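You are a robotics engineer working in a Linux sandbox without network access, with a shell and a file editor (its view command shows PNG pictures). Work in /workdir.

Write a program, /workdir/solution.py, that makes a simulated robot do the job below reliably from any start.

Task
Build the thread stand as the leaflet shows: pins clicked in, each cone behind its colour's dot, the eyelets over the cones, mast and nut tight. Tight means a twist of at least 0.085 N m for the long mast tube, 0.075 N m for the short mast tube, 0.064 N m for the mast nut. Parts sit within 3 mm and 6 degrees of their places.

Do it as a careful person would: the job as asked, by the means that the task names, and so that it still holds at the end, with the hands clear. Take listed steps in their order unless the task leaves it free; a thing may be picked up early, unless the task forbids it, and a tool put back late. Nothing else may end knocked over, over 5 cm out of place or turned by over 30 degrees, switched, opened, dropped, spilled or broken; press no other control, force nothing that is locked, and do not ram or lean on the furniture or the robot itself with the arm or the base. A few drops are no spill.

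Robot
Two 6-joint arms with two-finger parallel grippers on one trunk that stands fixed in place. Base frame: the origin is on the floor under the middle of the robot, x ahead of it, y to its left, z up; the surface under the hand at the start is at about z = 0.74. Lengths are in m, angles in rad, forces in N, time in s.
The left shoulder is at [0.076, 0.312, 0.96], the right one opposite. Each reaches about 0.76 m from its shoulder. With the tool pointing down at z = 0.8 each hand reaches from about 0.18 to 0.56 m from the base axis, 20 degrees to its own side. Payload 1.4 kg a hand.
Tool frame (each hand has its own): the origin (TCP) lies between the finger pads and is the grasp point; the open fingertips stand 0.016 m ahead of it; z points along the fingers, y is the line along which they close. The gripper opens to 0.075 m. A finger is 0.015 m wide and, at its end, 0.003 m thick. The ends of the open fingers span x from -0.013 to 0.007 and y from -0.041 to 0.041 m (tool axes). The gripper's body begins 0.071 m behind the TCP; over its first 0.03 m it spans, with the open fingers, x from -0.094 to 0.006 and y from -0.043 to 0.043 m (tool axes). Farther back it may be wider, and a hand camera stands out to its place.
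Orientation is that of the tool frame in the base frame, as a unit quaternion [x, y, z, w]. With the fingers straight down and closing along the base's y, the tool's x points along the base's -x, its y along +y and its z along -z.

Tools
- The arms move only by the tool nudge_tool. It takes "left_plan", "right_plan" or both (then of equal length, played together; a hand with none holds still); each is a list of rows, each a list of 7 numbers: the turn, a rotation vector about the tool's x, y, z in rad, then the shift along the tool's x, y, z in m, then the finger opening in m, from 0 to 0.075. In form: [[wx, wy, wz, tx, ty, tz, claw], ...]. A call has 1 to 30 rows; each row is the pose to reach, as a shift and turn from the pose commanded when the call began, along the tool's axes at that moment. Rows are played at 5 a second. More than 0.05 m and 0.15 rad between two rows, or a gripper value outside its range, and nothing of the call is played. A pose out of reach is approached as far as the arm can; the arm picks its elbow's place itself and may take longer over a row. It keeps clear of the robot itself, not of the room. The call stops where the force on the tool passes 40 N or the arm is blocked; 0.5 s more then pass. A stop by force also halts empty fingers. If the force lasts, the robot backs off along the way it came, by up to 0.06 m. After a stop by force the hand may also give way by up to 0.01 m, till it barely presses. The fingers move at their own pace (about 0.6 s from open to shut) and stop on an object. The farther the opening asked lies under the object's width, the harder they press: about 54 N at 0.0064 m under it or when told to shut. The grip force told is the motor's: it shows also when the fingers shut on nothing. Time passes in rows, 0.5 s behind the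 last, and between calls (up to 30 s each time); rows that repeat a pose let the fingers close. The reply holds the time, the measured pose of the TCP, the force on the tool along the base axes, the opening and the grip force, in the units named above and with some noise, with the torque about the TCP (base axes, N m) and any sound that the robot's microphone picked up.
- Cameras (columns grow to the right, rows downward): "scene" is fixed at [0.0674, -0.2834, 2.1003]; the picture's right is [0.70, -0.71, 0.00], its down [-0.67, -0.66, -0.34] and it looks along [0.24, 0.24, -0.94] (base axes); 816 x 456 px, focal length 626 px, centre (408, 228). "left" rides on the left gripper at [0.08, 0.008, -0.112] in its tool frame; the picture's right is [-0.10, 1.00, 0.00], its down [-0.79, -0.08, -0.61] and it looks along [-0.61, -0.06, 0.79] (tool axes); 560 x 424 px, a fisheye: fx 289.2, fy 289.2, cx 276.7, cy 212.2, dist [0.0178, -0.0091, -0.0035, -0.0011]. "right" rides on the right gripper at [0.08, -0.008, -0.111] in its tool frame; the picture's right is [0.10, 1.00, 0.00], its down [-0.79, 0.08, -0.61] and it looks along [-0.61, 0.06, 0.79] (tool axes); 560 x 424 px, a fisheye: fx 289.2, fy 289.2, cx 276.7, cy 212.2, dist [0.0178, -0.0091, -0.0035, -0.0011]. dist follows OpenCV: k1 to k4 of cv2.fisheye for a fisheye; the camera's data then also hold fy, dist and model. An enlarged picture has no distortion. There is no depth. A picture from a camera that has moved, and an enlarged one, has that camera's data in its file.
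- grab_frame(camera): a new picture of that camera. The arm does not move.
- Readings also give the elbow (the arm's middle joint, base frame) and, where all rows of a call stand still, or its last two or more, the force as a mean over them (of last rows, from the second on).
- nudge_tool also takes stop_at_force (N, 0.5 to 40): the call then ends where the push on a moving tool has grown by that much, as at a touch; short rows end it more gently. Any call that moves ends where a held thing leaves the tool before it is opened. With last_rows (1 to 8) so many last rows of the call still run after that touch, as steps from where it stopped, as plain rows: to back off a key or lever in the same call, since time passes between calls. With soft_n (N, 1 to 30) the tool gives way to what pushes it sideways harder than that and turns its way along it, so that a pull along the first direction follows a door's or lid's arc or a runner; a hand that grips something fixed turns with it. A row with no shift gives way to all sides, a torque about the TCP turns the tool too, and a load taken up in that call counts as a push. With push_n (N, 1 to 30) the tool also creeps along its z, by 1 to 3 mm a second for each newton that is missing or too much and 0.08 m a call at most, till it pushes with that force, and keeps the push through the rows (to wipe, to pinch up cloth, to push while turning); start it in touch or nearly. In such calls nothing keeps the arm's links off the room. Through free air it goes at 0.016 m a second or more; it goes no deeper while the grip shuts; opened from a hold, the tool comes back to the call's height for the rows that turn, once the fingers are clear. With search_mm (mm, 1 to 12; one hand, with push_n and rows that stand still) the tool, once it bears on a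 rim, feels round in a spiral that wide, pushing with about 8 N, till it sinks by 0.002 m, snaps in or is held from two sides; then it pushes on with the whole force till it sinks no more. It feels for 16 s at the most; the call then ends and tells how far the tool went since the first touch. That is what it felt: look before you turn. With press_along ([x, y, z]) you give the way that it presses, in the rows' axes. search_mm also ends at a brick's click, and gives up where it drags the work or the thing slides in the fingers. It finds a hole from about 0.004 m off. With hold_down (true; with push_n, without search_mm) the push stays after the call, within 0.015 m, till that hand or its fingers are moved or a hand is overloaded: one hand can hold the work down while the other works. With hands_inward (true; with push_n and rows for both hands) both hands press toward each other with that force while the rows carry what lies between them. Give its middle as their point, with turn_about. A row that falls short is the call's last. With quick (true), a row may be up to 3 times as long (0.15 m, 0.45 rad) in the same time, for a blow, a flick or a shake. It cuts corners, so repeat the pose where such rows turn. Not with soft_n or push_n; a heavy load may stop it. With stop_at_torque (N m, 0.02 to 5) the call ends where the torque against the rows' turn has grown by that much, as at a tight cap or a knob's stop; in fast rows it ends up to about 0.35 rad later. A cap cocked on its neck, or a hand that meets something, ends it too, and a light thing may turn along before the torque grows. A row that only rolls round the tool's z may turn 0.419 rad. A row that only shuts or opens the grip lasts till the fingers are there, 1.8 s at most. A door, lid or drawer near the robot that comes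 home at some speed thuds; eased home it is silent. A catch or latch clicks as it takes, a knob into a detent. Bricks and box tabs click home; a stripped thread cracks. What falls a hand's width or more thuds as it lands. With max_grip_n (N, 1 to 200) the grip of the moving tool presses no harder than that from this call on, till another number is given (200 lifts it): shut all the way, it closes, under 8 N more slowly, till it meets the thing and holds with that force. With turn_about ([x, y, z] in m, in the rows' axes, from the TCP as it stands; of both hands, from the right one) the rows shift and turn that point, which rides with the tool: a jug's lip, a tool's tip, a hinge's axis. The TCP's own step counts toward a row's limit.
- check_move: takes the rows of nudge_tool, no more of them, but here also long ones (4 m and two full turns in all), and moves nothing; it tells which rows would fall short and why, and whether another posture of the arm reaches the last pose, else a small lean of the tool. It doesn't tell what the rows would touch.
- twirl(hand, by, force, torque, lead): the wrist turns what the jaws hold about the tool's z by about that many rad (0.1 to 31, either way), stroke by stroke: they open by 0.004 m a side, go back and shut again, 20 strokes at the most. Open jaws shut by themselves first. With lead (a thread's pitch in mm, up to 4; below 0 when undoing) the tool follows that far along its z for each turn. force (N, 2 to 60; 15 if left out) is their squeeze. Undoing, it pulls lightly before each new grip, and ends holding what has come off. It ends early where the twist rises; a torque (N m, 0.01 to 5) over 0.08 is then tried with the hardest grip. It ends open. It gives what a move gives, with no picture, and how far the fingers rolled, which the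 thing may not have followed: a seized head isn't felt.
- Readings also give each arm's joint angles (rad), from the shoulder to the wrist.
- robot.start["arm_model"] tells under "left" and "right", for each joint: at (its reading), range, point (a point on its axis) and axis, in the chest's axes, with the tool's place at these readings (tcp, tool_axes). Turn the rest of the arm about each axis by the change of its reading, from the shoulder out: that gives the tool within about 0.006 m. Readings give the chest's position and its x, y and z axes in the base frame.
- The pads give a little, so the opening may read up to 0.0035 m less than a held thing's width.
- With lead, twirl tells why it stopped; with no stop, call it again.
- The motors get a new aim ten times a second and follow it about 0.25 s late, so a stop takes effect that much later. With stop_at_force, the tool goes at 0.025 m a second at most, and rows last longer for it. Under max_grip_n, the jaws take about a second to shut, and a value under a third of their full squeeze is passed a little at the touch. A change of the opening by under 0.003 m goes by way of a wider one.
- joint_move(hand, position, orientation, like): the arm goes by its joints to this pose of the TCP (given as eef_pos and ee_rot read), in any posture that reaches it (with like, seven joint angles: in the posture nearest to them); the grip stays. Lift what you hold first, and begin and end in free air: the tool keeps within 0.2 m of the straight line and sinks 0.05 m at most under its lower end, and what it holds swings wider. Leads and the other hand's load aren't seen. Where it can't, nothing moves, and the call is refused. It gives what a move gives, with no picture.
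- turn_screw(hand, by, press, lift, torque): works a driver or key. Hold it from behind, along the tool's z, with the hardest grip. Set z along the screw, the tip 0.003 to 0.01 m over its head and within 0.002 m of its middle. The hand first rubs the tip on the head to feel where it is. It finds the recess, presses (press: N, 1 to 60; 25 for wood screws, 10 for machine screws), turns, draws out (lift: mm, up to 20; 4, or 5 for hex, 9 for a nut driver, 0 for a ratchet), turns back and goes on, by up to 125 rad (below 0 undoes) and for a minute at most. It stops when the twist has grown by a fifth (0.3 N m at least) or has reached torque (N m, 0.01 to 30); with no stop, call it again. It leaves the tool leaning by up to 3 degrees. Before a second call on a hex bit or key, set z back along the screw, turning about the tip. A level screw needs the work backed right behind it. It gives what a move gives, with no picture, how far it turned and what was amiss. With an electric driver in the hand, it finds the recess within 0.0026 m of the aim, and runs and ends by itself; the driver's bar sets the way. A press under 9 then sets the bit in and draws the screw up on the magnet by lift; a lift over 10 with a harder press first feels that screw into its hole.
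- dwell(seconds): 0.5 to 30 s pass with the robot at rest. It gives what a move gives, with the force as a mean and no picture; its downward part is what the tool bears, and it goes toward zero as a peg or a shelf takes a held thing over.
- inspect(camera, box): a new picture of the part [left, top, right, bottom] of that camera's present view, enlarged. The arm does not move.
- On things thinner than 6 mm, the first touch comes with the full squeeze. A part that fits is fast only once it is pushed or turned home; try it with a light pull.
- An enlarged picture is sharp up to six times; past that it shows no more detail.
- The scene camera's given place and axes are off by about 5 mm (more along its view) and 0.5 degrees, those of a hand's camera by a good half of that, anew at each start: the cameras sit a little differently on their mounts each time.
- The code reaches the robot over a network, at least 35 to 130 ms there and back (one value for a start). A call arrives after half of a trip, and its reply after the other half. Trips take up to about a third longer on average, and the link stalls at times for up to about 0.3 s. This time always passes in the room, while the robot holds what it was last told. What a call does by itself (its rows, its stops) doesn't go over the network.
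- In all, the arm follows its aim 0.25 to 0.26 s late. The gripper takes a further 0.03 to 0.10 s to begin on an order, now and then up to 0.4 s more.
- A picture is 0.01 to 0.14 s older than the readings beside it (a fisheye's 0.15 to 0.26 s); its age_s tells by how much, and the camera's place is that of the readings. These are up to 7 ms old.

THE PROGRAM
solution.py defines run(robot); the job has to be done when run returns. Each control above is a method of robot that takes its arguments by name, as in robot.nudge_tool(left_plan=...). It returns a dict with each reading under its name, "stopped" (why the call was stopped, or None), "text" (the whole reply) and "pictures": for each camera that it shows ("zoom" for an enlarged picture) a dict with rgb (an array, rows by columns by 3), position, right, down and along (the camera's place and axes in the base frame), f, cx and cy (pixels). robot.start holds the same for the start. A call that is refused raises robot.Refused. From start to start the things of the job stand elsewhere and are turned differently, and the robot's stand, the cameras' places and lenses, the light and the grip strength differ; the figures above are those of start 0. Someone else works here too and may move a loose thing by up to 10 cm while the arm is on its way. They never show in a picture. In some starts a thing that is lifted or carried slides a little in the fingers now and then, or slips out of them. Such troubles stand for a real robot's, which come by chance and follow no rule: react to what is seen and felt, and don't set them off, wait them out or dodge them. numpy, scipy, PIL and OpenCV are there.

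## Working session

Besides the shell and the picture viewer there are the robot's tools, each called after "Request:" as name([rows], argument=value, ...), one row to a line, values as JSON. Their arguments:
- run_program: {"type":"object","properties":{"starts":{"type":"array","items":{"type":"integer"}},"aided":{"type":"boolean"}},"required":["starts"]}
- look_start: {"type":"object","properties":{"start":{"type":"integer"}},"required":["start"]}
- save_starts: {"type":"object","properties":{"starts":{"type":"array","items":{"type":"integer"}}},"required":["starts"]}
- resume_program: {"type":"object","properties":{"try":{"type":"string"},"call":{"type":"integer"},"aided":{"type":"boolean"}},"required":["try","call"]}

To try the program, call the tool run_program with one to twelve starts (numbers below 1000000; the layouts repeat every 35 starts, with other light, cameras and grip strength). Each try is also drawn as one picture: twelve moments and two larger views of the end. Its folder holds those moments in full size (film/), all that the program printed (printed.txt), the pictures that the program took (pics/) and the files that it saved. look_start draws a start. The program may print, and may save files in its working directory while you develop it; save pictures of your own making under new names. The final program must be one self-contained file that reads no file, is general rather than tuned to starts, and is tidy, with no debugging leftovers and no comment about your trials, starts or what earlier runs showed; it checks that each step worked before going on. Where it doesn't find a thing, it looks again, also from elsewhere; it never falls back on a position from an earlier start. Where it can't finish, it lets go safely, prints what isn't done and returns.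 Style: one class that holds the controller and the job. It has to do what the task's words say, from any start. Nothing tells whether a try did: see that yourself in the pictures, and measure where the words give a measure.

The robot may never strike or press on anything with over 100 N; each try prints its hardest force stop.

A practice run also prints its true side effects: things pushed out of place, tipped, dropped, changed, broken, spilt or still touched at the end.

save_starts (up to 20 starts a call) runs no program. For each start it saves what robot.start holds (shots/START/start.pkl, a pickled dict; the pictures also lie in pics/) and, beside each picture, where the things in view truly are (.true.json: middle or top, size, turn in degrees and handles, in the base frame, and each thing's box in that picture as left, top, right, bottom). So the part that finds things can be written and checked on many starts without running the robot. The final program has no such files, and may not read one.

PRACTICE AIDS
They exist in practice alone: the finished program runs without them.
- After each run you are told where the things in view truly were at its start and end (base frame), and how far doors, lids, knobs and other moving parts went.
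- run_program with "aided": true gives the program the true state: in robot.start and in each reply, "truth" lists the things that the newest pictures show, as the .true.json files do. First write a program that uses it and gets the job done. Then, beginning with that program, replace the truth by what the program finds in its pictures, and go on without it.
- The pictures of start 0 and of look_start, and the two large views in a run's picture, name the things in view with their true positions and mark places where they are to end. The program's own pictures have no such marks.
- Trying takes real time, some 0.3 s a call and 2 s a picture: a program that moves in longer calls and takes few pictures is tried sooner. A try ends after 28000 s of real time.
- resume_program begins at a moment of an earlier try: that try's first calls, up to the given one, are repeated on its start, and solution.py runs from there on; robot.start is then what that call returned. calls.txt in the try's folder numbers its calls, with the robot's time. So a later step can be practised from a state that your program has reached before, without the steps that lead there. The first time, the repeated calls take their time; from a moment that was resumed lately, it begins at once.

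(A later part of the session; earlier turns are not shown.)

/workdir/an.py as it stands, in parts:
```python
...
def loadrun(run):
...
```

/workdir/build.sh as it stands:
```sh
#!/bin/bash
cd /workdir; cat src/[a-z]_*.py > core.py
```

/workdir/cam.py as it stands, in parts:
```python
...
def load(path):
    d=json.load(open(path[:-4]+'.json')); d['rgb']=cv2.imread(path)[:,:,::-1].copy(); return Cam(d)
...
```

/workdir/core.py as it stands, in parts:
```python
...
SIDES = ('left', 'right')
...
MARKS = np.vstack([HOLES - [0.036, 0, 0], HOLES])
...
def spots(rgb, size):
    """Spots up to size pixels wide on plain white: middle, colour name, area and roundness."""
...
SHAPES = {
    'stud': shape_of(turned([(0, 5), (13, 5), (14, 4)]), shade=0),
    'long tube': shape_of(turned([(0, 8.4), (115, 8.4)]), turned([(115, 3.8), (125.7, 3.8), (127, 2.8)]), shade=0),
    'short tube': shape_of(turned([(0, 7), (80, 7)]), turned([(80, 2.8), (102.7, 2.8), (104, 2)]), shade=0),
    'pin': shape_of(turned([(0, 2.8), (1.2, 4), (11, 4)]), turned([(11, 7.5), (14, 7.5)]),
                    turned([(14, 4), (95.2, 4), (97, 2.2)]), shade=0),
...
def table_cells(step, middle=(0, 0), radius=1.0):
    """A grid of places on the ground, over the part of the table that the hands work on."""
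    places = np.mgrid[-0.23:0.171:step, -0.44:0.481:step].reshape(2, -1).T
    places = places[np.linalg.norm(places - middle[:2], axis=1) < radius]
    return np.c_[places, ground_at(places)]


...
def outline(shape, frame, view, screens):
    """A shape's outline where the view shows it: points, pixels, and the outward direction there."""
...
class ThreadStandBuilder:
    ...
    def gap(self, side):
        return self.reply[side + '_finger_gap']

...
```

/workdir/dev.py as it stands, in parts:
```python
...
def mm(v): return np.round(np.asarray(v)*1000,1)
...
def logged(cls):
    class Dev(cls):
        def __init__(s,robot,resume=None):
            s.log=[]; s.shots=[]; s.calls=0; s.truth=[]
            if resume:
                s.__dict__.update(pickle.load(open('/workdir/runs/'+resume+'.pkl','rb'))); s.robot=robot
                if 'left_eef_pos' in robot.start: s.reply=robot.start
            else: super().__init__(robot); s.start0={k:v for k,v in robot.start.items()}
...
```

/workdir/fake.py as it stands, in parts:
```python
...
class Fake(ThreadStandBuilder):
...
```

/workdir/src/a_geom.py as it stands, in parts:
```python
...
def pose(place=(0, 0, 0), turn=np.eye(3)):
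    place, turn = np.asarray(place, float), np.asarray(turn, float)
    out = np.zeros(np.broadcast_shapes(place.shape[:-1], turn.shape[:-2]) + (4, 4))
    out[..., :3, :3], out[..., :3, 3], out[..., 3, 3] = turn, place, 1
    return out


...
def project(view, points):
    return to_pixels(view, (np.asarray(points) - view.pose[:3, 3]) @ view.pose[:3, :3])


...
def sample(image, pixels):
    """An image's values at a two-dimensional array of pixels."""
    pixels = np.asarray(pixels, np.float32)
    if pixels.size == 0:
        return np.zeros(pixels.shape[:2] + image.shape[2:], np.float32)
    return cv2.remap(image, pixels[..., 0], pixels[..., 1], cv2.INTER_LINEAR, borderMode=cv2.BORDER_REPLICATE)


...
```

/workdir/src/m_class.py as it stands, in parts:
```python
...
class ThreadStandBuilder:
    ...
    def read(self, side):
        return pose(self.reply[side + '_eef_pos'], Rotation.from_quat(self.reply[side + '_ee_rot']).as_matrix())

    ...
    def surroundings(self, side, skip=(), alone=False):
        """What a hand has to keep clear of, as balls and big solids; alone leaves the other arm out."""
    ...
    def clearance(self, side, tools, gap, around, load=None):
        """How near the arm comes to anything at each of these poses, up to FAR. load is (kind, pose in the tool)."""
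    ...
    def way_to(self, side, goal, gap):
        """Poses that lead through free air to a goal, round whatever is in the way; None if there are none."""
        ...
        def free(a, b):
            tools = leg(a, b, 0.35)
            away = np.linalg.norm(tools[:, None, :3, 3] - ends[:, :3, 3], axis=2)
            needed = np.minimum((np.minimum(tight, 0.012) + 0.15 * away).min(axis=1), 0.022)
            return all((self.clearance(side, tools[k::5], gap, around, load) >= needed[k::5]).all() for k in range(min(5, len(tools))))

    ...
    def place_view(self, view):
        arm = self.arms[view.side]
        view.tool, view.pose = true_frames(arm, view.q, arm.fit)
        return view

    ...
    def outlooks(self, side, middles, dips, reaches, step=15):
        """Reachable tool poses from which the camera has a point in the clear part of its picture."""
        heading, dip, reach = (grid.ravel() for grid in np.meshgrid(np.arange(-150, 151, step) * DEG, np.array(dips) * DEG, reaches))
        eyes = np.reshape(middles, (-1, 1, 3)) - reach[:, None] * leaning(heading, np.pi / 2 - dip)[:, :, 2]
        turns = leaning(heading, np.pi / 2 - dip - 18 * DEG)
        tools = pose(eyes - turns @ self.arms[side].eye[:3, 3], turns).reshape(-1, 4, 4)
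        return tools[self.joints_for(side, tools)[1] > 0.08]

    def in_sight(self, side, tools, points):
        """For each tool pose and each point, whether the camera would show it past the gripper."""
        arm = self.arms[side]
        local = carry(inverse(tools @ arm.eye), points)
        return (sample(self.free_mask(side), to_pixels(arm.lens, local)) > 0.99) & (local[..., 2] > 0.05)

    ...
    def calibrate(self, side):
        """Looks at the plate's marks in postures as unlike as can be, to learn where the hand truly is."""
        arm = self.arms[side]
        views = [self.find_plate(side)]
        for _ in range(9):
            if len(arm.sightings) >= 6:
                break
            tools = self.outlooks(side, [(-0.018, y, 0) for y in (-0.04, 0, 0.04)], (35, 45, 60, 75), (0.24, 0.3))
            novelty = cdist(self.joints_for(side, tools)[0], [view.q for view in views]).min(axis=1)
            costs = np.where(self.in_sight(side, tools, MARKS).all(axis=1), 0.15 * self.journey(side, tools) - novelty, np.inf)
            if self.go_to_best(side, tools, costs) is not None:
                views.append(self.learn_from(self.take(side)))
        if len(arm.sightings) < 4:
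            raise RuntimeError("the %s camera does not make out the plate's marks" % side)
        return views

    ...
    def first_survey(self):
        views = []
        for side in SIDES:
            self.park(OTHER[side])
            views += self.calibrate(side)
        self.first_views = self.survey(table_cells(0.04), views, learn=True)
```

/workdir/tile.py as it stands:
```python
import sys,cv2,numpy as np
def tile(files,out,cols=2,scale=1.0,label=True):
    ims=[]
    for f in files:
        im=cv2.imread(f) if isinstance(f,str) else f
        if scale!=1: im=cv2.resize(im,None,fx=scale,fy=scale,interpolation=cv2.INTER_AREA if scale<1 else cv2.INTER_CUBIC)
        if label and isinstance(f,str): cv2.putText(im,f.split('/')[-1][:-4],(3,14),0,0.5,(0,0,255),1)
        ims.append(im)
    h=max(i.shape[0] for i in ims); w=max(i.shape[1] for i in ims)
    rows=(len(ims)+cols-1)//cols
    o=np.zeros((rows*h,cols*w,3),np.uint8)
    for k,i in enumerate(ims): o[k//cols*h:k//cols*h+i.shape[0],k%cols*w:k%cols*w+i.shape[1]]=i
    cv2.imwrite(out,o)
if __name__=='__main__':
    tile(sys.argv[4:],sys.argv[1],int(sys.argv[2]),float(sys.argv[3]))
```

Request:
run_program(starts=[41,42,52,44,50,38,65,58], aided=true)

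```text
start 41: the program ran to its end; ended at 82 s after 46 calls; force stops 0; side effects: none; picture: runs/019_start41/film.png
truly, at the start (base frame, m): cone holder middle [0.453, 0.375, 0.757], turned -141.0 degrees; cone holder middle [0.297, 0.229, 0.768], turned 27.0 degrees; cone holder middle [0.328, 0.359, 0.762], turned -45.0 degrees; cone holder middle [0.229, 0.09, 0.757], turned -65.0 degrees; overlock cone middle [0.4, -0.245, 0.801], turned -90.0 degrees; overlock cone middle [0.315, -0.16, 0.801], turned -90.0 degrees; overlock cone middle [0.315, -0.245, 0.801], turned -90.0 degrees; overlock cone middle [0.4, -0.16, 0.801], turned -90.0 degrees; thread guide arm middle [0.337, 0.02, 0.766], turned -90.0 degrees; spool pin middle [0.46, 0.2, 0.801], turned -90.0 degrees; spool pin middle [0.46, 0.248, 0.801], turned -90.0 degrees; spool pin middle [0.51, 0.224, 0.801], turned -90.0 degrees; spool pin middle [0.51, 0.272, 0.801], turned -90.0 degrees; long mast tube middle [0.5, -0.16, 0.814], turned -90.0 degrees; short mast tube middle [0.5, -0.23, 0.803], turned -90.0 degrees; mast nut middle [0.529, 0.316, 0.758], turned -27.0 degrees
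truly, at the end (base frame, m): cone holder middle [0.453, 0.375, 0.757], turned -141.0 degrees; cone holder middle [0.297, 0.229, 0.768], turned 27.0 degrees; cone holder middle [0.328, 0.359, 0.762], turned -45.0 degrees; cone holder middle [0.229, 0.09, 0.757], turned -65.0 degrees; overlock cone middle [0.4, -0.245, 0.801], turned -90.0 degrees; overlock cone middle [0.315, -0.16, 0.801], turned -90.0 degrees; overlock cone middle [0.315, -0.245, 0.801], turned -90.0 degrees; overlock cone middle [0.4, -0.16, 0.801], turned -90.0 degrees; thread guide arm middle [0.337, 0.02, 0.766], turned -90.0 degrees; spool pin middle [0.46, 0.2, 0.801], turned -90.0 degrees; spool pin middle [0.46, 0.248, 0.801], turned -90.0 degrees; spool pin middle [0.51, 0.224, 0.801], turned -90.0 degrees; spool pin middle [0.51, 0.272, 0.801], turned -90.0 degrees; long mast tube middle [0.5, -0.16, 0.814], turned -90.0 degrees; short mast tube middle [0.5, -0.23, 0.803], turned -90.0 degrees; mast nut middle [0.529, 0.316, 0.758], turned -27.0 degrees

start 42: the program ran to its end; ended at 93 s after 48 calls; force stops 0; side effects: none; picture: runs/019_start42/film.png
truly, at the start (base frame, m): cone holder middle [0.296, 0.369, 0.757], turned 40.0 degrees; cone holder middle [0.421, 0.362, 0.757], turned -140.0 degrees; cone holder middle [0.271, 0.168, 0.768], turned 25.0 degrees; cone holder middle [0.176, 0.321, 0.757], turned -105.0 degrees; overlock cone middle [0.345, -0.229, 0.801], turned 6.0 degrees; overlock cone middle [0.265, -0.16, 0.801], turned -90.0 degrees; overlock cone middle [0.265, -0.245, 0.801], turned -90.0 degrees; overlock cone middle [0.35, -0.16, 0.801], turned -90.0 degrees; thread guide arm middle [0.287, 0.02, 0.766], turned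 -90.0 degrees; spool pin middle [0.41, 0.2, 0.801], turned -90.0 degrees; spool pin middle [0.41, 0.248, 0.801], turned -90.0 degrees; spool pin middle [0.46, 0.224, 0.801], turned -90.0 degrees; spool pin middle [0.46, 0.272, 0.801], turned -90.0 degrees; long mast tube middle [0.45, -0.16, 0.814], turned -90.0 degrees; short mast tube middle [0.45, -0.23, 0.803], turned -90.0 degrees; mast nut middle [0.48, 0.3, 0.758], turned -90.0 degrees
truly, at the end (base frame, m): cone holder middle [0.296, 0.369, 0.757], turned 40.0 degrees; cone holder middle [0.421, 0.362, 0.757], turned -140.0 degrees; cone holder middle [0.271, 0.168, 0.768], turned 25.0 degrees; cone holder middle [0.176, 0.321, 0.757], turned -105.0 degrees; overlock cone middle [0.345, -0.229, 0.801], turned 6.0 degrees; overlock cone middle [0.265, -0.16, 0.801], turned -90.0 degrees; overlock cone middle [0.265, -0.245, 0.801], turned -90.0 degrees; overlock cone middle [0.35, -0.16, 0.801], turned -90.0 degrees; thread guide arm middle [0.287, 0.02, 0.766], turned -90.0 degrees; spool pin middle [0.41, 0.2, 0.801], turned -90.0 degrees; spool pin middle [0.41, 0.248, 0.801], turned -90.0 degrees; spool pin middle [0.46, 0.224, 0.801], turned -90.0 degrees; spool pin middle [0.46, 0.272, 0.801], turned -90.0 degrees; long mast tube middle [0.45, -0.16, 0.814], turned -90.0 degrees; short mast tube middle [0.45, -0.23, 0.803], turned -90.0 degrees; mast nut middle [0.48, 0.3, 0.758], turned -90.0 degrees

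start 52: the program ran to its end; ended at 81 s after 46 calls; force stops 0; side effects: none; picture: runs/019_start52/film.png
truly, at the start (base frame, m): cone holder middle [0.377, 0.21, 0.768], turned -2.0 degrees; cone holder middle [0.605, 0.329, 0.757], turned 155.0 degrees; cone holder middle [0.564, 0.39, 0.757], turned 77.0 degrees; cone holder middle [0.371, 0.368, 0.757], turned 0.0 degrees; overlock cone middle [0.4, -0.245, 0.801], turned -90.0 degrees; overlock cone middle [0.315, -0.16, 0.801], turned -90.0 degrees; overlock cone middle [0.315, -0.245, 0.801], turned -90.0 degrees; overlock cone middle [0.4, -0.16, 0.801], turned -90.0 degrees; thread guide arm middle [0.337, 0.02, 0.766], turned -90.0 degrees; spool pin middle [0.46, 0.2, 0.801], turned -90.0 degrees; spool pin middle [0.46, 0.248, 0.801], turned -90.0 degrees; spool pin middle [0.51, 0.224, 0.801], turned -90.0 degrees; spool pin middle [0.51, 0.272, 0.801], turned -90.0 degrees; long mast tube middle [0.5, -0.16, 0.814], turned -90.0 degrees; short mast tube middle [0.5, -0.23, 0.803], turned -90.0 degrees; mast nut middle [0.545, 0.297, 0.758], turned -87.0 degrees
truly, at the end (base frame, m): cone holder middle [0.377, 0.21, 0.768], turned -2.0 degrees; cone holder middle [0.605, 0.329, 0.757], turned 155.0 degrees; cone holder middle [0.564, 0.39, 0.757], turned 77.0 degrees; cone holder middle [0.371, 0.368, 0.757], turned 0.0 degrees; overlock cone middle [0.4, -0.245, 0.801], turned -90.0 degrees; overlock cone middle [0.315, -0.16, 0.801], turned -90.0 degrees; overlock cone middle [0.315, -0.245, 0.801], turned -90.0 degrees; overlock cone middle [0.4, -0.16, 0.801], turned -90.0 degrees; thread guide arm middle [0.337, 0.02, 0.766], turned -90.0 degrees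; spool pin middle [0.46, 0.2, 0.801], turned -90.0 degrees; spool pin middle [0.46, 0.248, 0.801], turned -90.0 degrees; spool pin middle [0.51, 0.224, 0.801], turned -90.0 degrees; spool pin middle [0.51, 0.272, 0.801], turned -90.0 degrees; long mast tube middle [0.5, -0.16, 0.814], turned -90.0 degrees; short mast tube middle [0.5, -0.23, 0.803], turned -90.0 degrees; mast nut middle [0.545, 0.297, 0.758], turned -87.0 degrees

start 44: the program ran to its end; ended at 24 s after 16 calls; force stops 0; side effects: none; picture: runs/019_start44/film.png
truly, at the start (base frame, m): cone holder middle [0.628, 0.432, 0.757], turned 60.0 degrees; cone holder middle [0.297, 0.077, 0.762], turned 91.0 degrees; cone holder middle [0.496, 0.386, 0.768], turned -164.0 degrees; cone holder middle [0.604, 0.193, 0.768], turned -180.0 degrees; overlock cone middle [0.45, -0.195, 0.801], turned -90.0 degrees; overlock cone middle [0.365, -0.11, 0.801], turned -90.0 degrees; overlock cone middle [0.365, -0.195, 0.801], turned -90.0 degrees; overlock cone middle [0.45, -0.11, 0.801], turned -90.0 degrees; thread guide arm middle [0.387, 0.07, 0.766], turned -90.0 degrees; spool pin middle [0.51, 0.25, 0.801], turned -90.0 degrees; spool pin middle [0.51, 0.298, 0.801], turned -90.0 degrees; spool pin middle [0.56, 0.274, 0.801], turned -90.0 degrees; spool pin middle [0.56, 0.322, 0.801], turned -90.0 degrees; long mast tube middle [0.55, -0.11, 0.814], turned -90.0 degrees; short mast tube middle [0.55, -0.18, 0.803], turned -90.0 degrees; mast nut middle [0.58, 0.35, 0.758], turned -90.0 degrees
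truly, at the end (base frame, m): cone holder middle [0.628, 0.432, 0.757], turned 60.0 degrees; cone holder middle [0.297, 0.077, 0.762], turned 91.0 degrees; cone holder middle [0.496, 0.386, 0.768], turned -164.0 degrees; cone holder middle [0.604, 0.193, 0.768], turned -180.0 degrees; overlock cone middle [0.45, -0.195, 0.801], turned -90.0 degrees; overlock cone middle [0.365, -0.11, 0.801], turned -90.0 degrees; overlock cone middle [0.365, -0.195, 0.801], turned -90.0 degrees; overlock cone middle [0.45, -0.11, 0.801], turned -90.0 degrees; thread guide arm middle [0.387, 0.07, 0.766], turned -90.0 degrees; spool pin middle [0.51, 0.25, 0.801], turned -90.0 degrees; spool pin middle [0.51, 0.298, 0.801], turned -90.0 degrees; spool pin middle [0.56, 0.274, 0.801], turned -90.0 degrees; spool pin middle [0.56, 0.322, 0.801], turned -90.0 degrees; long mast tube middle [0.55, -0.11, 0.814], turned -90.0 degrees; short mast tube middle [0.55, -0.18, 0.803], turned -90.0 degrees; mast nut middle [0.58, 0.35, 0.758], turned -90.0 degrees

start 50: the program ran to its end; ended at 7 s after 3 calls; force stops 0; side effects: none; picture: runs/019_start50/film.png
truly, at the start (base frame, m): cone holder middle [0.297, 0.161, 0.762], turned -107.0 degrees; cone holder middle [0.433, 0.119, 0.768], turned -172.0 degrees; cone holder middle [0.496, 0.212, 0.768], turned 118.0 degrees; cone holder middle [0.601, 0.037, 0.768], turned 11.0 degrees; overlock cone middle [0.458, -0.331, 0.801], turned 8.0 degrees; overlock cone middle [0.365, -0.26, 0.801], turned -90.0 degrees; overlock cone middle [0.365, -0.345, 0.801], turned -90.0 degrees; overlock cone middle [0.45, -0.26, 0.801], turned -90.0 degrees; thread guide arm middle [0.387, -0.08, 0.766], turned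 -90.0 degrees; spool pin middle [0.51, 0.1, 0.801], turned -90.0 degrees; spool pin middle [0.51, 0.148, 0.801], turned -90.0 degrees; spool pin middle [0.56, 0.124, 0.801], turned -90.0 degrees; spool pin middle [0.56, 0.172, 0.801], turned -90.0 degrees; long mast tube middle [0.55, -0.26, 0.814], turned -90.0 degrees; short mast tube middle [0.55, -0.33, 0.803], turned -90.0 degrees; thread stand job board middle [0.465, -0.08, 0.752], turned -90.0 degrees
truly, at the end (base frame, m): cone holder middle [0.297, 0.161, 0.762], turned -107.0 degrees; cone holder middle [0.433, 0.119, 0.768], turned -172.0 degrees; cone holder middle [0.496, 0.212, 0.768], turned 118.0 degrees; cone holder middle [0.601, 0.037, 0.768], turned 11.0 degrees; overlock cone middle [0.458, -0.331, 0.801], turned 8.0 degrees; overlock cone middle [0.365, -0.26, 0.801], turned -90.0 degrees; overlock cone middle [0.365, -0.345, 0.801], turned -90.0 degrees; overlock cone middle [0.45, -0.26, 0.801], turned -90.0 degrees; thread guide arm middle [0.387, -0.08, 0.766], turned -90.0 degrees; spool pin middle [0.51, 0.1, 0.801], turned -90.0 degrees; spool pin middle [0.51, 0.148, 0.801], turned -90.0 degrees; spool pin middle [0.56, 0.124, 0.801], turned -90.0 degrees; spool pin middle [0.56, 0.172, 0.801], turned -90.0 degrees; long mast tube middle [0.55, -0.26, 0.814], turned -90.0 degrees; short mast tube middle [0.55, -0.33, 0.803], turned -90.0 degrees; mast nut middle [0.58, 0.2, 0.758], turned -90.0 degrees

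start 38: the program ran to its end; ended at 3 s after 3 calls; force stops 0; side effects: none; picture: runs/019_start38/film.png
truly, at the start (base frame, m): cone holder middle [0.566, 0.286, 0.757], turned 32.0 degrees; cone holder middle [0.294, 0.09, 0.757], turned 135.0 degrees; cone holder middle [0.297, -0.11, 0.762], turned 40.0 degrees; cone holder middle [0.388, 0.175, 0.768], turned 26.0 degrees; overlock cone middle [0.45, -0.345, 0.801], turned -90.0 degrees; overlock cone middle [0.375, -0.269, 0.801], turned 65.0 degrees; overlock cone middle [0.365, -0.345, 0.801], turned -90.0 degrees; overlock cone middle [0.45, -0.26, 0.801], turned -90.0 degrees; thread guide arm middle [0.387, -0.08, 0.766], turned -90.0 degrees; spool pin middle [0.51, 0.1, 0.801], turned -90.0 degrees; spool pin middle [0.51, 0.148, 0.801], turned -90.0 degrees; spool pin middle [0.56, 0.124, 0.801], turned -90.0 degrees; spool pin middle [0.56, 0.172, 0.801], turned -90.0 degrees; long mast tube middle [0.55, -0.26, 0.814], turned -90.0 degrees; short mast tube middle [0.55, -0.33, 0.803], turned -90.0 degrees; mast nut middle [0.58, 0.2, 0.758], turned -90.0 degrees
truly, at the end (base frame, m): cone holder middle [0.566, 0.286, 0.757], turned 32.0 degrees; cone holder middle [0.294, 0.09, 0.757], turned 135.0 degrees; cone holder middle [0.297, -0.11, 0.762], turned 40.0 degrees; cone holder middle [0.388, 0.175, 0.768], turned 26.0 degrees; overlock cone middle [0.45, -0.345, 0.801], turned -90.0 degrees; overlock cone middle [0.375, -0.269, 0.801], turned 65.0 degrees; overlock cone middle [0.365, -0.345, 0.801], turned -90.0 degrees; overlock cone middle [0.45, -0.26, 0.801], turned -90.0 degrees; thread guide arm middle [0.387, -0.08, 0.766], turned -90.0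 degrees; spool pin middle [0.51, 0.1, 0.801], turned -90.0 degrees; spool pin middle [0.51, 0.148, 0.801], turned -90.0 degrees; spool pin middle [0.56, 0.124, 0.801], turned -90.0 degrees; spool pin middle [0.56, 0.172, 0.801], turned -90.0 degrees; long mast tube middle [0.55, -0.26, 0.814], turned -90.0 degrees; short mast tube middle [0.55, -0.33, 0.803], turned -90.0 degrees; mast nut middle [0.58, 0.2, 0.758], turned -90.0 degrees

start 65: the program ran to its end; ended at 80 s after 43 calls; force stops 0; side effects: none; picture: runs/019_start65/film.png
truly, at the start (base frame, m): cone holder middle [0.305, 0.186, 0.768], turned 163.0 degrees; cone holder middle [0.517, 0.367, 0.757], turned 22.0 degrees; cone holder middle [0.444, 0.389, 0.757], turned -157.0 degrees; cone holder middle [0.261, 0.303, 0.768], turned 164.0 degrees; overlock cone middle [0.35, -0.245, 0.801], turned -90.0 degrees; overlock cone middle [0.265, -0.16, 0.801], turned -90.0 degrees; overlock cone middle [0.265, -0.245, 0.801], turned -90.0 degrees; overlock cone middle [0.35, -0.16, 0.801], turned -90.0 degrees; thread guide arm middle [0.287, 0.02, 0.766], turned -90.0 degrees; spool pin middle [0.41, 0.2, 0.801], turned -90.0 degrees; spool pin middle [0.41, 0.248, 0.801], turned -90.0 degrees; spool pin middle [0.46, 0.224, 0.801], turned -90.0 degrees; spool pin middle [0.46, 0.272, 0.801], turned -90.0 degrees; long mast tube middle [0.45, -0.16, 0.814], turned -90.0 degrees; short mast tube middle [0.45, -0.23, 0.803], turned -90.0 degrees; mast nut middle [0.48, 0.3, 0.758], turned -90.0 degrees
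truly, at the end (base frame, m): cone holder middle [0.305, 0.186, 0.768], turned 163.0 degrees; cone holder middle [0.517, 0.367, 0.757], turned 22.0 degrees; cone holder middle [0.444, 0.389, 0.757], turned -157.0 degrees; cone holder middle [0.261, 0.303, 0.768], turned 164.0 degrees; overlock cone middle [0.35, -0.245, 0.801], turned -90.0 degrees; overlock cone middle [0.265, -0.16, 0.801], turned -90.0 degrees; overlock cone middle [0.265, -0.245, 0.801], turned -90.0 degrees; overlock cone middle [0.35, -0.16, 0.801], turned -90.0 degrees; thread guide arm middle [0.287, 0.02, 0.766], turned -90.0 degrees; spool pin middle [0.41, 0.2, 0.801], turned -90.0 degrees; spool pin middle [0.41, 0.248, 0.801], turned -90.0 degrees; spool pin middle [0.46, 0.224, 0.801], turned -90.0 degrees; spool pin middle [0.46, 0.272, 0.801], turned -90.0 degrees; long mast tube middle [0.45, -0.16, 0.814], turned -90.0 degrees; short mast tube middle [0.45, -0.23, 0.803], turned -90.0 degrees; mast nut middle [0.48, 0.3, 0.758], turned -90.0 degrees

start 58: the program ran to its end; ended at 89 s after 47 calls; force stops 0; side effects: none; picture: runs/019_start58/film.png
truly, at the start (base frame, m): cone holder middle [0.281, 0.232, 0.768], turned -123.0 degrees; cone holder middle [0.366, 0.252, 0.768], turned -167.0 degrees; cone holder middle [0.577, 0.266, 0.757], turned 169.0 degrees; cone holder middle [0.247, 0.366, 0.757], turned -130.0 degrees; overlock cone middle [0.35, -0.245, 0.801], turned -90.0 degrees; overlock cone middle [0.265, -0.16, 0.801], turned -90.0 degrees; overlock cone middle [0.251, -0.241, 0.801], turned -99.0 degrees; overlock cone middle [0.35, -0.16, 0.801], turned -90.0 degrees; thread guide arm middle [0.287, 0.02, 0.766], turned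 -90.0 degrees; spool pin middle [0.41, 0.2, 0.801], turned -90.0 degrees; spool pin middle [0.41, 0.248, 0.801], turned -90.0 degrees; spool pin middle [0.46, 0.224, 0.801], turned -90.0 degrees; spool pin middle [0.46, 0.272, 0.801], turned -90.0 degrees; long mast tube middle [0.45, -0.16, 0.814], turned -90.0 degrees; short mast tube middle [0.45, -0.23, 0.803], turned -90.0 degrees; mast nut middle [0.48, 0.3, 0.758], turned -90.0 degrees
truly, at the end (base frame, m): cone holder middle [0.281, 0.232, 0.768], turned -123.0 degrees; cone holder middle [0.366, 0.252, 0.768], turned -167.0 degrees; cone holder middle [0.577, 0.266, 0.757], turned 169.0 degrees; cone holder middle [0.247, 0.366, 0.757], turned -130.0 degrees; overlock cone middle [0.35, -0.245, 0.801], turned -90.0 degrees; overlock cone middle [0.265, -0.16, 0.801], turned -90.0 degrees; overlock cone middle [0.251, -0.241, 0.801], turned -99.0 degrees; overlock cone middle [0.35, -0.16, 0.801], turned -90.0 degrees; thread guide arm middle [0.287, 0.02, 0.766], turned -90.0 degrees; spool pin middle [0.41, 0.2, 0.801], turned -90.0 degrees; spool pin middle [0.41, 0.248, 0.801], turned -90.0 degrees; spool pin middle [0.46, 0.224, 0.801], turned -90.0 degrees; spool pin middle [0.46, 0.272, 0.801], turned -90.0 degrees; long mast tube middle [0.45, -0.16, 0.814], turned -90.0 degrees; short mast tube middle [0.45, -0.23, 0.803], turned -90.0 degrees; mast nut middle [0.48, 0.3, 0.758], turned -90.0 degrees
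```

```bash
cd /workdir && for s in 41 42 52 65 58 44 50 38; do echo == $s; tail -n 4 runs/019_start$s/out.txt | cut -c1-260; done; cat > /tmp/q.py <<'E'
import sys; sys.path.insert(0,'/workdir')
from tile import tile
import glob
fs=[]
for s in (44,50,38): fs+=sorted(glob.glob(f'/workdir/runs/019_start{s}/pics/*t.png'))[-3:]
print(fs); tile(fs,'/tmp/t1.png',3,0.8)
E
python3 /tmp/q.py
```

```text
== 41
left 8 [-1.5  0.7  0.3 -4.3 -0.4 -0.1] [-15.9  29.8   8.9  -0.1   0.2  -0.2] [ 0.15  0.36 -0.1 ] [-0.0032  0.0068 -0.0068] [[-0.5, -1.4, -0.5], [-0.5, -1.3, -0.5], [-0.5, -1.4, -0.2]]
right 7 [-0.2  0.2  0.3 -1.3  0.4 -0. ] [-1.   0.1  6.8 -0.8 -0.  -0.2] [ 0.09 -0.33  0.01] [0.0231 0.0374 0.0079] [[-2.7, -1.7, 1.1], [-2.7, -1.6, 2.1], [-2.7, -1.7, 1.9]]
views 20 t 82.0
== 42
left 7 [-4.3  1.8 -0.5 -5.3  2.9 -2. ] [ 3.  73.6  9.1 -0.2  0.3 -0.4] [-0.07  0.03 -0.24] [-0.0043 -0.0064 -0.0069] [[4.9, 0.2, -1.0], [4.8, 0.3, -0.7], [4.9, 0.2, -0.4]]
right 6 [-2.1 -1.4 -0.1  2.3 -0.2 -1.5] [ -8.1  26.4 -10.3  -0.5  -0.1  -0.2] [ 0.28 -0.2   0.  ] [-0.0057  0.0247  0.0241] [[2.5, 0.5, 1.1], [2.5, 0.6, 1.3], [2.6, 0.5, 1.3]]
views 20 t 93.2
== 52
left 7 [ 1.   0.3 -0.  -0.4  0.1  0.7] [ 0.7 -5.2  5.5 -0.4  0.2 -0.5] [-0.   -0.17 -0.08] [0.0158 0.0295 0.0121] [[-2.8, 2.5, -0.2], [-2.8, 2.5, 0.1], [-2.9, 2.5, -0.2]]
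right 6 [-2.2  1.2  0.6  4.4 -1.1 -0.4] [28.7 40.9  2.4 -0.3  0.1 -0.2] [-0.12  0.46 -0.07] [-0.0005 -0.0063 -0.027 ] [[0.8, 1.1, -0.7], [1.0, 1.0, -0.6], [0.9, 1.0, -0.5]]
views 19 t 81.1
== 65
left 8 [ 1.3  0.5 -0.   3.3  0.7 -0.2] [ 17.2 -27.7  -0.7  -0.5  -0.1  -0.4] [-0.15 -0.39  0.05] [-0.0022  0.0148  0.0122] [[2.3, 0.6, -2.2], [2.3, 0.6, -2.2], [2.4, 0.7, -2.7]]
right 6 [ 1.3  0.6 -0.3 -0.2 -0.9  1.1] [ 10.5 -14.3   0.7  -0.4  -0.   -0.1] [-0.12  0.04  0.05] [-0.0124  0.0146  0.0144] [[2.8, -1.1, -3.5], [2.8, -1.1, -3.2], [2.9, -1.2, -3.4]]
views 19 t 80.2
== 58
left 8 [-0.8  0.2 -0.3  1.  -1.4 -1.5] [ 2.8 -6.8 -0.1 -1.   0.  -0.5] [ 0.17  0.02 -0.05] [0.0026 0.0301 0.0379] [[2.7, 0.8, -2.1], [2.7, 0.8, -2.3], [2.7, 0.8, -2.8]]
right 6 [-3.5  1.   1.3 -1.4 -1.2 -3.1] [-8.4 16.9  8.7 -0.4 -0.2 -0.2] [-0.05  0.12  0.04] [-0.0071 -0.0021 -0.002 ] [[-1.6, -0.3, 4.4], [-1.6, -0.4, 4.6], [-1.7, -0.4, 4.9]]
views 20 t 88.5
== 44
             ~~~~~~~~~~~~~~^^^^^^
  File "/workdir/core.py", line 919, in calibrate
    raise RuntimeError("the %s camera does not make out the plate's marks" % side)
RuntimeError: the right camera does not make out the plate's marks
== 50
             ~~~~~~~~~~~~~~^^^^^^
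  File "/workdir/core.py", line 919, in calibrate
    raise RuntimeError("the %s camera does not make out the plate's marks" % side)
RuntimeError: the left camera does not make out the plate's marks
== 38
             ~~~~~~~~~~~~~~^^^^^^
  File "/workdir/core.py", line 919, in calibrate
    raise RuntimeError("the %s camera does not make out the plate's marks" % side)
RuntimeError: the left camera does not make out the plate's marks
['/workdir/runs/019_start44/pics/013_left.png', '/workdir/runs/019_start44/pics/015_left.png', '/workdir/runs/019_start44/pics/019_right.png', '/workdir/runs/019_start50/pics/000_left.png', '/workdir/runs/019_start50/pics/000_right.png', '/workdir/runs/019_start50/pics/004_left.png', '/workdir/runs/019_start38/pics/000_left.png', '/workdir/runs/019_start38/pics/000_right.png', '/workdir/runs/019_start38/pics/003_left.png']
```

```bash
cd /workdir && python3 tile.py /tmp/t1.png 3 0.9 runs/019_start44/pics/019_right.png runs/019_start50/pics/004_left.png runs/019_start38/pics/003_left.png; python3 - <<'E'
import sys; sys.path.insert(0,'/workdir')
from an import *
for r in ('019_start44','019_start50','019_start38'):
    b,V,L=loadrun(r); v=V[-1]; a=b.arms[v.side]; print(r,len(V),v.side,len(a.sightings),a.root[:3,3],np.degrees(np.arctan2(a.root[1,0],a.root[0,0])),v.pose[:3,3],np.degrees(a.fit[:6]),a.fit[6:9])
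    print([ (s.kind,s.at.round()) for s in spots(v.rgb,41)]); print(project(v,MARKS).round().tolist())
E
```

```text
019_start44 7 right 1 [-0.487 -0.05  -0.769] 0.203388682296814 [-0.174 -0.155  0.32 ] [ 0.493 -0.334 -0.298 -2.741  0.933 -0.21 ] [-0.026 -0.021 -0.003]
[('hole', array([460.,  37.])), ('hole', array([487.,  16.])), ('hole', array([414.,  41.])), ('blue', array([321.,  62.])), ('hole', array([155.,  85.])), ('hole', array([314.,  85.])), ('green', array([415.,  85.])), ('hole', array([362.,  95.])), ('hole', array([236.,  96.])), ('yellow', array([452.,  98.])), ('hole', array([404., 105.])), ('hole', array([440., 115.])), ('yellow', array([473., 124.])), ('yellow', array([492., 132.])), ('hole', array([290., 132.])), ('hole', array([299., 134.])), ('hole', array([319., 136.])), ('hole', array([500., 147.])), ('hole', array([494., 154.])), ('hole', array([267., 186.])), ('hole', array([256., 204.])), ('hole', array([ 32., 206.])), ('hole', array([279., 209.])), ('hole', array([272., 212.])), ('hole', array([279., 213.])), ('red', array([277., 219.])), ('hole', array([282., 218.])), ('hole', array([294., 217.])), ('hole', array([ 34., 222.])), ('hole', array([288., 221.])), ('hole', array([ 16., 228.])), ('hole', array([276., 232.])), ('hole', array([303., 230.])), ('hole', array([ 23., 236.])), ('hole', array([250., 250.])), ('hole', array([ 33., 255.])), ('hole', array([299., 256.])), ('hole', array([434., 268.])), ('hole', array([260., 273.])), ('hole', array([267., 278.])), ('hole', array([279., 283.])), ('hole', array([ 33., 287.])), ('red', array([322., 295.])), ('hole', array([291., 306.])), ('hole', array([308., 304.])), ('hole', array([117., 308.])), ('hole', array([476., 322.])), ('hole', array([478., 335.]))]
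[[451.0, 97.0], [412.0, 85.0], [366.0, 72.0], [314.0, 61.0], [439.0, 117.0], [401.0, 106.0], [357.0, 96.0], [307.0, 86.0]]
019_start50 1 left 1 [-0.491  0.029 -0.769] 4.0689108870202135 [-0.282  0.04   0.315] [-1.477 -0.261 -0.223 -1.981 -0.209 -0.007] [-0.016  0.03  -0.   ]
[('blue', array([275.,  25.])), ('hole', array([449.,  26.])), ('hole', array([452.,  32.])), ('hole', array([247.,  35.])), ('hole', array([231.,  35.])), ('hole', array([237.,  35.])), ('hole', array([471.,  36.])), ('hole', array([219.,  38.])), ('hole', array([197.,  40.])), ('hole', array([207.,  39.])), ('hole', array([201.,  40.])), ('blue', array([470.,  48.])), ('green', array([259.,  63.])), ('red', array([206.,  67.])), ('blue', array([157.,  75.])), ('hole', array([297.,  82.])), ('hole', array([318.,  84.])), ('hole', array([222.,  87.])), ('hole', array([174.,  93.])), ('hole', array([385., 106.])), ('hole', array([235.,  98.])), ('hole', array([ 76., 130.])), ('yellow', array([311., 129.])), ('green', array([265., 131.])), ('hole', array([430., 141.])), ('red', array([220., 133.])), ('blue', array([178., 137.])), ('red', array([364., 140.])), ('red', array([392., 141.])), ('hole', array([267., 149.])), ('hole', array([310., 147.])), ('hole', array([366., 149.])), ('hole', array([224., 151.])), ('hole', array([185., 154.])), ('hole', array([405., 169.])), ('hole', array([375., 163.])), ('hole', array([107., 175.])), ('hole', array([408., 200.])), ('hole', array([150., 196.])), ('hole', array([155., 196.])), ('hole', array([172., 198.])), ('hole', array([227., 201.])), ('hole', array([248., 202.])), ('hole', array([275., 204.])), ('hole', array([306., 206.])), ('hole', array([326., 207.])), ('hole', array([291., 223.])), ('hole', array([ 23., 250.])), ('hole', array([230., 246.])), ('hole',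 array([264., 266.])), ('hole', array([235., 288.])), ('hole', array([242., 289.])), ('hole', array([252., 289.])), ('hole', array([263., 289.])), ('hole', array([284., 290.])), ('blue', array([273., 290.])), ('hole', array([331., 291.])), ('hole', array([ 30., 315.])), ('hole', array([234., 328.]))]
[[316.0, 127.0], [269.0, 129.0], [222.0, 132.0], [177.0, 135.0], [315.0, 147.0], [270.0, 148.0], [226.0, 151.0], [183.0, 154.0]]
019_start38 1 left 1 [-0.499  0.048 -0.769] 3.0970535568632838 [-0.288  0.059  0.315] [-0.773 -0.126 -0.108 -0.963  0.005 -0.014] [-0.007  0.015 -0.002]
[('hole', array([374.,  27.])), ('hole', array([235.,  37.])), ('hole', array([196.,  43.])), ('hole', array([208.,  41.])), ('hole', array([203.,  44.])), ('yellow', array([303.,  58.])), ('green', array([248.,  66.])), ('red', array([195.,  72.])), ('hole', array([422.,  82.])), ('blue', array([147.,  80.])), ('hole', array([280.,  86.])), ('hole', array([225.,  90.])), ('hole', array([165.,  98.])), ('hole', array([435.,  94.])), ('hole', array([226., 102.])), ('yellow', array([303., 132.])), ('green', array([257., 134.])), ('red', array([211., 138.])), ('blue', array([170., 142.])), ('hole', array([303., 151.])), ('hole', array([259., 153.])), ('hole', array([217., 156.])), ('hole', array([446., 169.])), ('hole', array([177., 159.])), ('hole', array([147., 175.])), ('hole', array([ 99., 180.])), ('hole', array([403., 202.])), ('hole', array([135., 220.])), ('hole', array([169., 201.])), ('hole', array([158., 202.])), ('hole', array([245., 217.])), ('hole', array([160., 211.])), ('hole', array([120., 214.])), ('hole', array([ 18., 257.])), ('hole', array([265., 257.])), ('hole', array([337., 279.])), ('hole', array([300., 286.])), ('hole', array([246., 288.])), ('hole', array([224., 289.])), ('hole',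 array([234., 288.])), ('hole', array([224., 299.])), ('hole', array([ 21., 304.])), ('hole', array([232., 302.])), ('hole', array([238., 304.])), ('hole', array([264., 305.])), ('hole', array([273., 308.])), ('hole', array([223., 317.])), ('hole', array([274., 313.])), ('hole', array([ 26., 322.])), ('hole', array([ 35., 325.])), ('hole', array([ 51., 329.]))]
[[305.0, 131.0], [258.0, 133.0], [212.0, 136.0], [169.0, 140.0], [305.0, 150.0], [260.0, 152.0], [217.0, 155.0], [176.0, 158.0]]
```

View /tmp/t1.png

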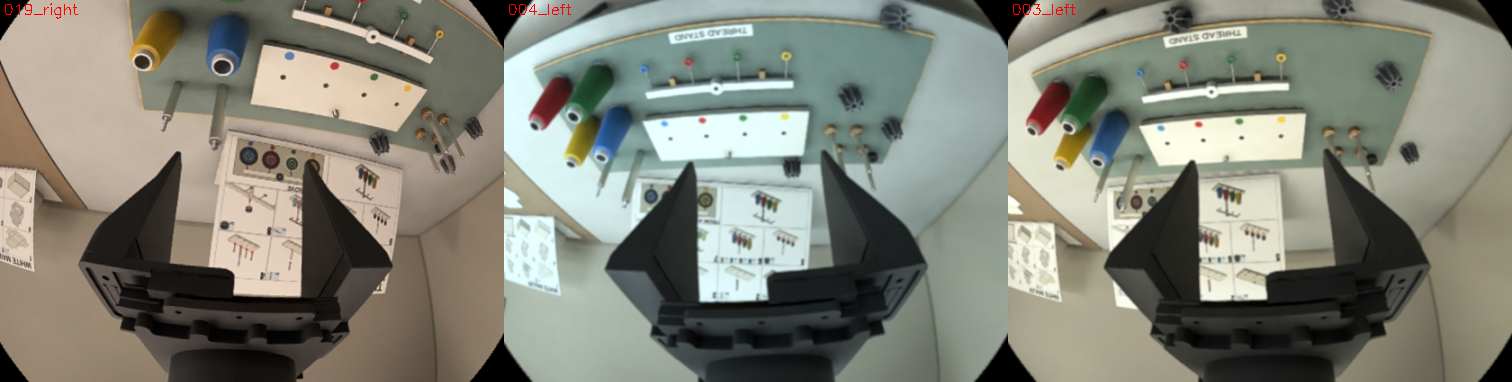

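```bash
cd /workdir && cat > an.py <<'E'
import sys; sys.path.insert(0,'/workdir')
from dev import *
from tile import tile
np.set_printoptions(precision=3,suppress=True,linewidth=200)
def loadrun(run):
    D=pickle.load(open(f'/workdir/runs/{run}/log.pkl','rb'))
    b=ThreadStandBuilder(Record(start=D['start']))
    for s in SIDES: b.arms[s].__dict__.update(D['arms'][s])
    V=[]
    for d in D['views']:
        v=Record(**d); v.rgb=v.rgb.astype(np.float32); V.append(v)
        if hasattr(v,'free'): v.free=v.free.astype(np.float32)
        v.pose0=v.pose; b.place_view(v)
    b.reply=[r for n,a,r in D['log'] if 'left_eef_pos' in r][-1]; b.saved=D['parts']
    return b,V,D['log']
def bgr(a): return np.clip(a,0,255).astype(np.uint8)[:,:,::-1].copy()
def overlay(v,items,gain=0.8,scale=1):
    im=bgr(255*(v.rgb/255)**gain)
    if scale!=1: im=cv2.resize(im,None,fx=scale,fy=scale,interpolation=cv2.INTER_CUBIC)
    for kind,F in items:
        ln=outline(SHAPES[kind],F,v,[])
        for q in ln.pixels: cv2.circle(im,tuple(np.rint(((q+.5)*scale-.5)*16).astype(int)),10,(0,0,255),-1,cv2.LINE_AA,4)
    return im
def crop(v,items,centre,half=0.04,out=200):
    c=project(v,centre); h=half*v.f/np.linalg.norm(centre-v.pose[:3,3]); k=out/(2*h)
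    M=np.array([[k,0,out/2-k*c[0]],[0,k,out/2-k*c[1]]]); im=bgr(cv2.warpAffine(255*(v.rgb/255)**0.7,M,(out,out),flags=cv2.INTER_CUBIC))
    for kind,F in items:
        for q in outline(SHAPES[kind],F,v,[]).pixels: cv2.circle(im,tuple(np.rint((M@[*q,1])*16).astype(int)),10,(0,0,255),-1,cv2.LINE_AA,4)
    return im
def sideview(v,origin,ex,ey,xr,yr,res,grid=0.01,gain=1):
    xs=np.arange(xr[0],xr[1],res); ys=np.arange(yr[1],yr[0],-res)
    P=np.array(origin)+xs[None,:,None]*np.array(ex)+ys[:,None,None]*np.array(ey)
    im=bgr(255*(np.maximum(sample(v.rgb,project(v,P)),0)/255)**(1/gain))
    ov=im.copy()
    for k in range(int(np.ceil(xr[0]/grid)),int(xr[1]/grid)+1):
        x=int(round((k*grid-xr[0])/res)); cv2.line(ov,(x,0),(x,len(ys)),(0,255,255) if k else (0,0,255),1); cv2.putText(im,'%d'%round(k*grid*1000),(x+1,10),0,0.33,(255,0,255),1);cv2.putText(ov,'%d'%round(k*grid*1000),(x+1,10),0,0.33,(255,0,255),1)
    for k in range(int(np.ceil(yr[0]/grid)),int(yr[1]/grid)+1):
        y=int(round((yr[1]-k*grid)/res)); cv2.line(ov,(0,y),(len(xs),y),(0,255,255) if k else (0,0,255),1); cv2.putText(im,'%d'%round(k*grid*1000),(1,y-1),0,0.33,(255,0,255),1);cv2.putText(ov,'%d'%round(k*grid*1000),(1,y-1),0,0.33,(255,0,255),1)
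    return cv2.addWeighted(im,0.7,ov,0.3,0)
E
python3 - <<'E'
import sys; sys.path.insert(0,'/workdir')
from an import *
for r in ('019_start44','019_start50','019_start38'):
    b,V,L=loadrun(r); v=V[-1]; side=v.side
    tools=b.outlooks(side, [(-0.018, y, 0) for y in (-0.04, 0, 0.04)], (35, 45, 60, 75), (0.24, 0.3))
    ok=b.in_sight(side,tools,MARKS); print(r,len(tools),ok.sum(1),b.gap(side))
    c=b.clearance(side,tools,0.075,b.surroundings(side)); print(mm(c[ok.all(1)]))
    print([b.way_to(side,t,0.075) is not None for t in tools[ok.all(1)&(c>0.02)]])
E
```

```text
019_start44 88 [8 8 8 8 8 8 8 8 8 7 8 7 8 8 8 8 8 8 8 8 8 8 8 8 8 8 7 8 7 8 8 8 8 8 8 8 8 8 8 8 8 8 8 8 8 8 8 8 8 8 8 8 8 8 8 8 8 8 7 8 7 8 6 8 8 8 8 8 8 8 7 8 6 8 6 7 6 6 8 8 8 8 7 8 6 7 6 6] 0.0749
[-34.2 -34.2   0.2 -34.2   0.2 -34.2   0.2 -34.2   0.2   0.2   0.2 -34.2   0.2 -34.2   0.2 -34.2 -25.8  16.6 -25.8  16.6 -25.8  16.6 -25.8  16.6  16.6  16.6 -25.8  16.6 -25.8  16.6 -34.2   0.2 -34.2
   0.2 -34.2   0.2 -34.2   0.2 -34.2   0.2 -34.2   0.2 -34.2   0.2 -34.2   0.2 -25.8  16.6 -25.8  16.6 -25.8  16.6 -25.8  16.6  16.6  16.6  16.6 -34.2   0.2 -34.2   0.2 -34.2   0.2   0.2   0.2 -25.8
  16.6 -25.8  16.6  16.6]
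[]
019_start50 87 [6 6 6 7 6 8 7 8 8 8 8 8 8 8 6 6 6 7 7 8 8 8 8 8 8 8 8 8 8 8 8 8 8 8 8 8 8 8 8 8 8 7 8 7 8 8 8 8 8 8 8 8 8 8 8 8 8 8 8 8 8 8 8 8 8 8 8 8 8 8 8 8 8 8 8 7 8 7 8 8 8 8 8 8 8 8 8] 0.075
[  2.1   2.1 -32.3   2.1 -32.3   2.1 -32.3   2.1  19.2 -23.2  19.2 -23.2  19.2 -32.3   2.1 -32.3   2.1 -32.3   2.1 -32.3   2.1 -32.3   2.1 -32.3   2.1 -32.3   2.1 -32.3   2.1  19.2  19.2  19.2 -23.2
  19.2 -23.2  19.2 -23.2  19.2 -23.2  19.2 -32.3 -32.3   2.1 -32.3   2.1 -32.3   2.1 -32.3   2.1 -32.3   2.1 -32.3   2.1 -32.3   2.1 -32.3   2.1 -32.3 -23.2  19.2 -23.2  19.2  19.2  19.2 -23.2  19.2
 -23.2  19.2 -23.2  19.2 -23.2  19.2]
[]
019_start38 88 [6 6 6 6 6 7 7 8 8 8 8 8 8 8 6 6 6 7 7 8 8 8 8 8 8 8 8 8 8 8 8 8 8 8 8 8 8 8 8 8 6 8 7 8 7 8 8 8 8 8 8 8 8 8 8 8 8 8 8 8 8 8 8 8 8 8 8 8 8 8 8 8 8 8 8 8 8 8 7 8 7 8 8 8 8 8 8 8] 0.0752
[  1.8 -32.6   1.8 -32.6   1.8 -32.6   1.8  19.1 -23.3  19.1 -23.3  19.1 -32.6   1.8 -32.6   1.8 -32.6   1.8 -32.6   1.8 -32.6   1.8 -32.6   1.8 -32.6   1.8 -32.6   1.8  19.1  19.1  19.1 -23.3  19.1
 -23.3  19.1 -23.3  19.1 -23.3  19.1 -32.6 -32.6   1.8 -32.6   1.8 -32.6   1.8 -32.6   1.8 -32.6   1.8 -32.6   1.8 -32.6   1.8 -32.6   1.8 -32.6 -23.3  19.1 -23.3  19.1 -23.3  19.1  19.1  19.1 -23.3
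  19.1 -23.3  19.1 -23.3  19.1]
[]
```

```bash
cd /workdir && python3 - <<'E'
s=open('src/m_class.py').read()
s=s.replace("self.outlooks(side, [(-0.018, y, 0) for y in (-0.04, 0, 0.04)], (35, 45, 60, 75), (0.24, 0.3))","self.outlooks(side, list(itertools.product([-0.018], (-0.06, 0, 0.06), (0, 0.06))), (22, 33, 45, 60, 75), (0.27, 0.33))")
open('src/m_class.py','w').write(s)
E
./build.sh; sed -i 's/for n in (0,4,7,9,12)/for n in (0,4,3,15,12)/' /tmp/q.py; cat > /tmp/q.py <<'E'
import sys; sys.path.insert(0,'/workdir')
from fake import *
for n in (3,4,9):
    t0=time.time(); b=Fake(n); b.first_survey(); C=table_cells(0.02)
    cnt=sum((sample(v.free,project(v,C)[None])[0]>0.99)&(np.linalg.norm(C-v.pose[:3,3],axis=1)<0.45) for v in b.first_views)
    print(n,b.O,'pics',b.pics,'t',round(b.t),'cpu',round(time.time()-t0,1),'cover',np.bincount(np.minimum(cnt,5)))
    if n==3:
        for v in b.first_views[:12]: print('  ',v.side,mm(v.pose[:3,3]),np.degrees(v.q).round())
E
python3 /tmp/q.py; python3 - <<'E'
import sys; sys.path.insert(0,'/workdir')
from an import *
b,V,L=loadrun('019_start42')
tile([bgr(v.rgb) for v in V[8:20]],'/tmp/t1.png',4,0.7)
E
```

```text
3 [ 0.505 -0.08   0.769] pics 22 t 73 cpu 2.1 cover [  0   0  46 229 202 510]
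   left [-293.    80.   311.3] [-50.  26.  67.  76. -13. -49.]
   left [-18.  366.  183.6] [-7. 32. 78. 62. 49. 79.]
   left [-234.4  276.4  183.6] [-30.  -9. 134.   7.  11.  10.]
   left [-313.5   79.2  183.6] [-63.  11. 110.  19. -34. -35.]
   left [-134.7  202.1  233.3] [-36.  29.  79.  47.  10.  21.]
   left [-82.8 301.8 161.1] [-18.  19. 105.  23.  40.  45.]
   right [-188.     0.   311.3] [32. 33. 58. 75.  9. 31.]
   right [ -18.  -310.3  161.1] [  -7.   38.   73.   77.  -49. -101.]
   right [-283.  -213.   183.6] [ 10. -29. 146.  15. -15. -13.]
   right [-324.    -0.   183.6] [ 55.  -5. 127.  24.  39.  43.]
   right [-283.   153.   183.6] [61. 33. 77. 72. 50. 92.]
   right [-134.7 -202.1  293.3] [ 16.  14.  85.  61. -19. -41.]
4 [ 0.405 -0.03   0.769] pics 22 t 75 cpu 2.1 cover [  0   0  50 187 259 491]
9 [0.505 0.07  0.769] pics 23 t 93 cpu 1.8 cover [  0   4  31 212 187 553]
```

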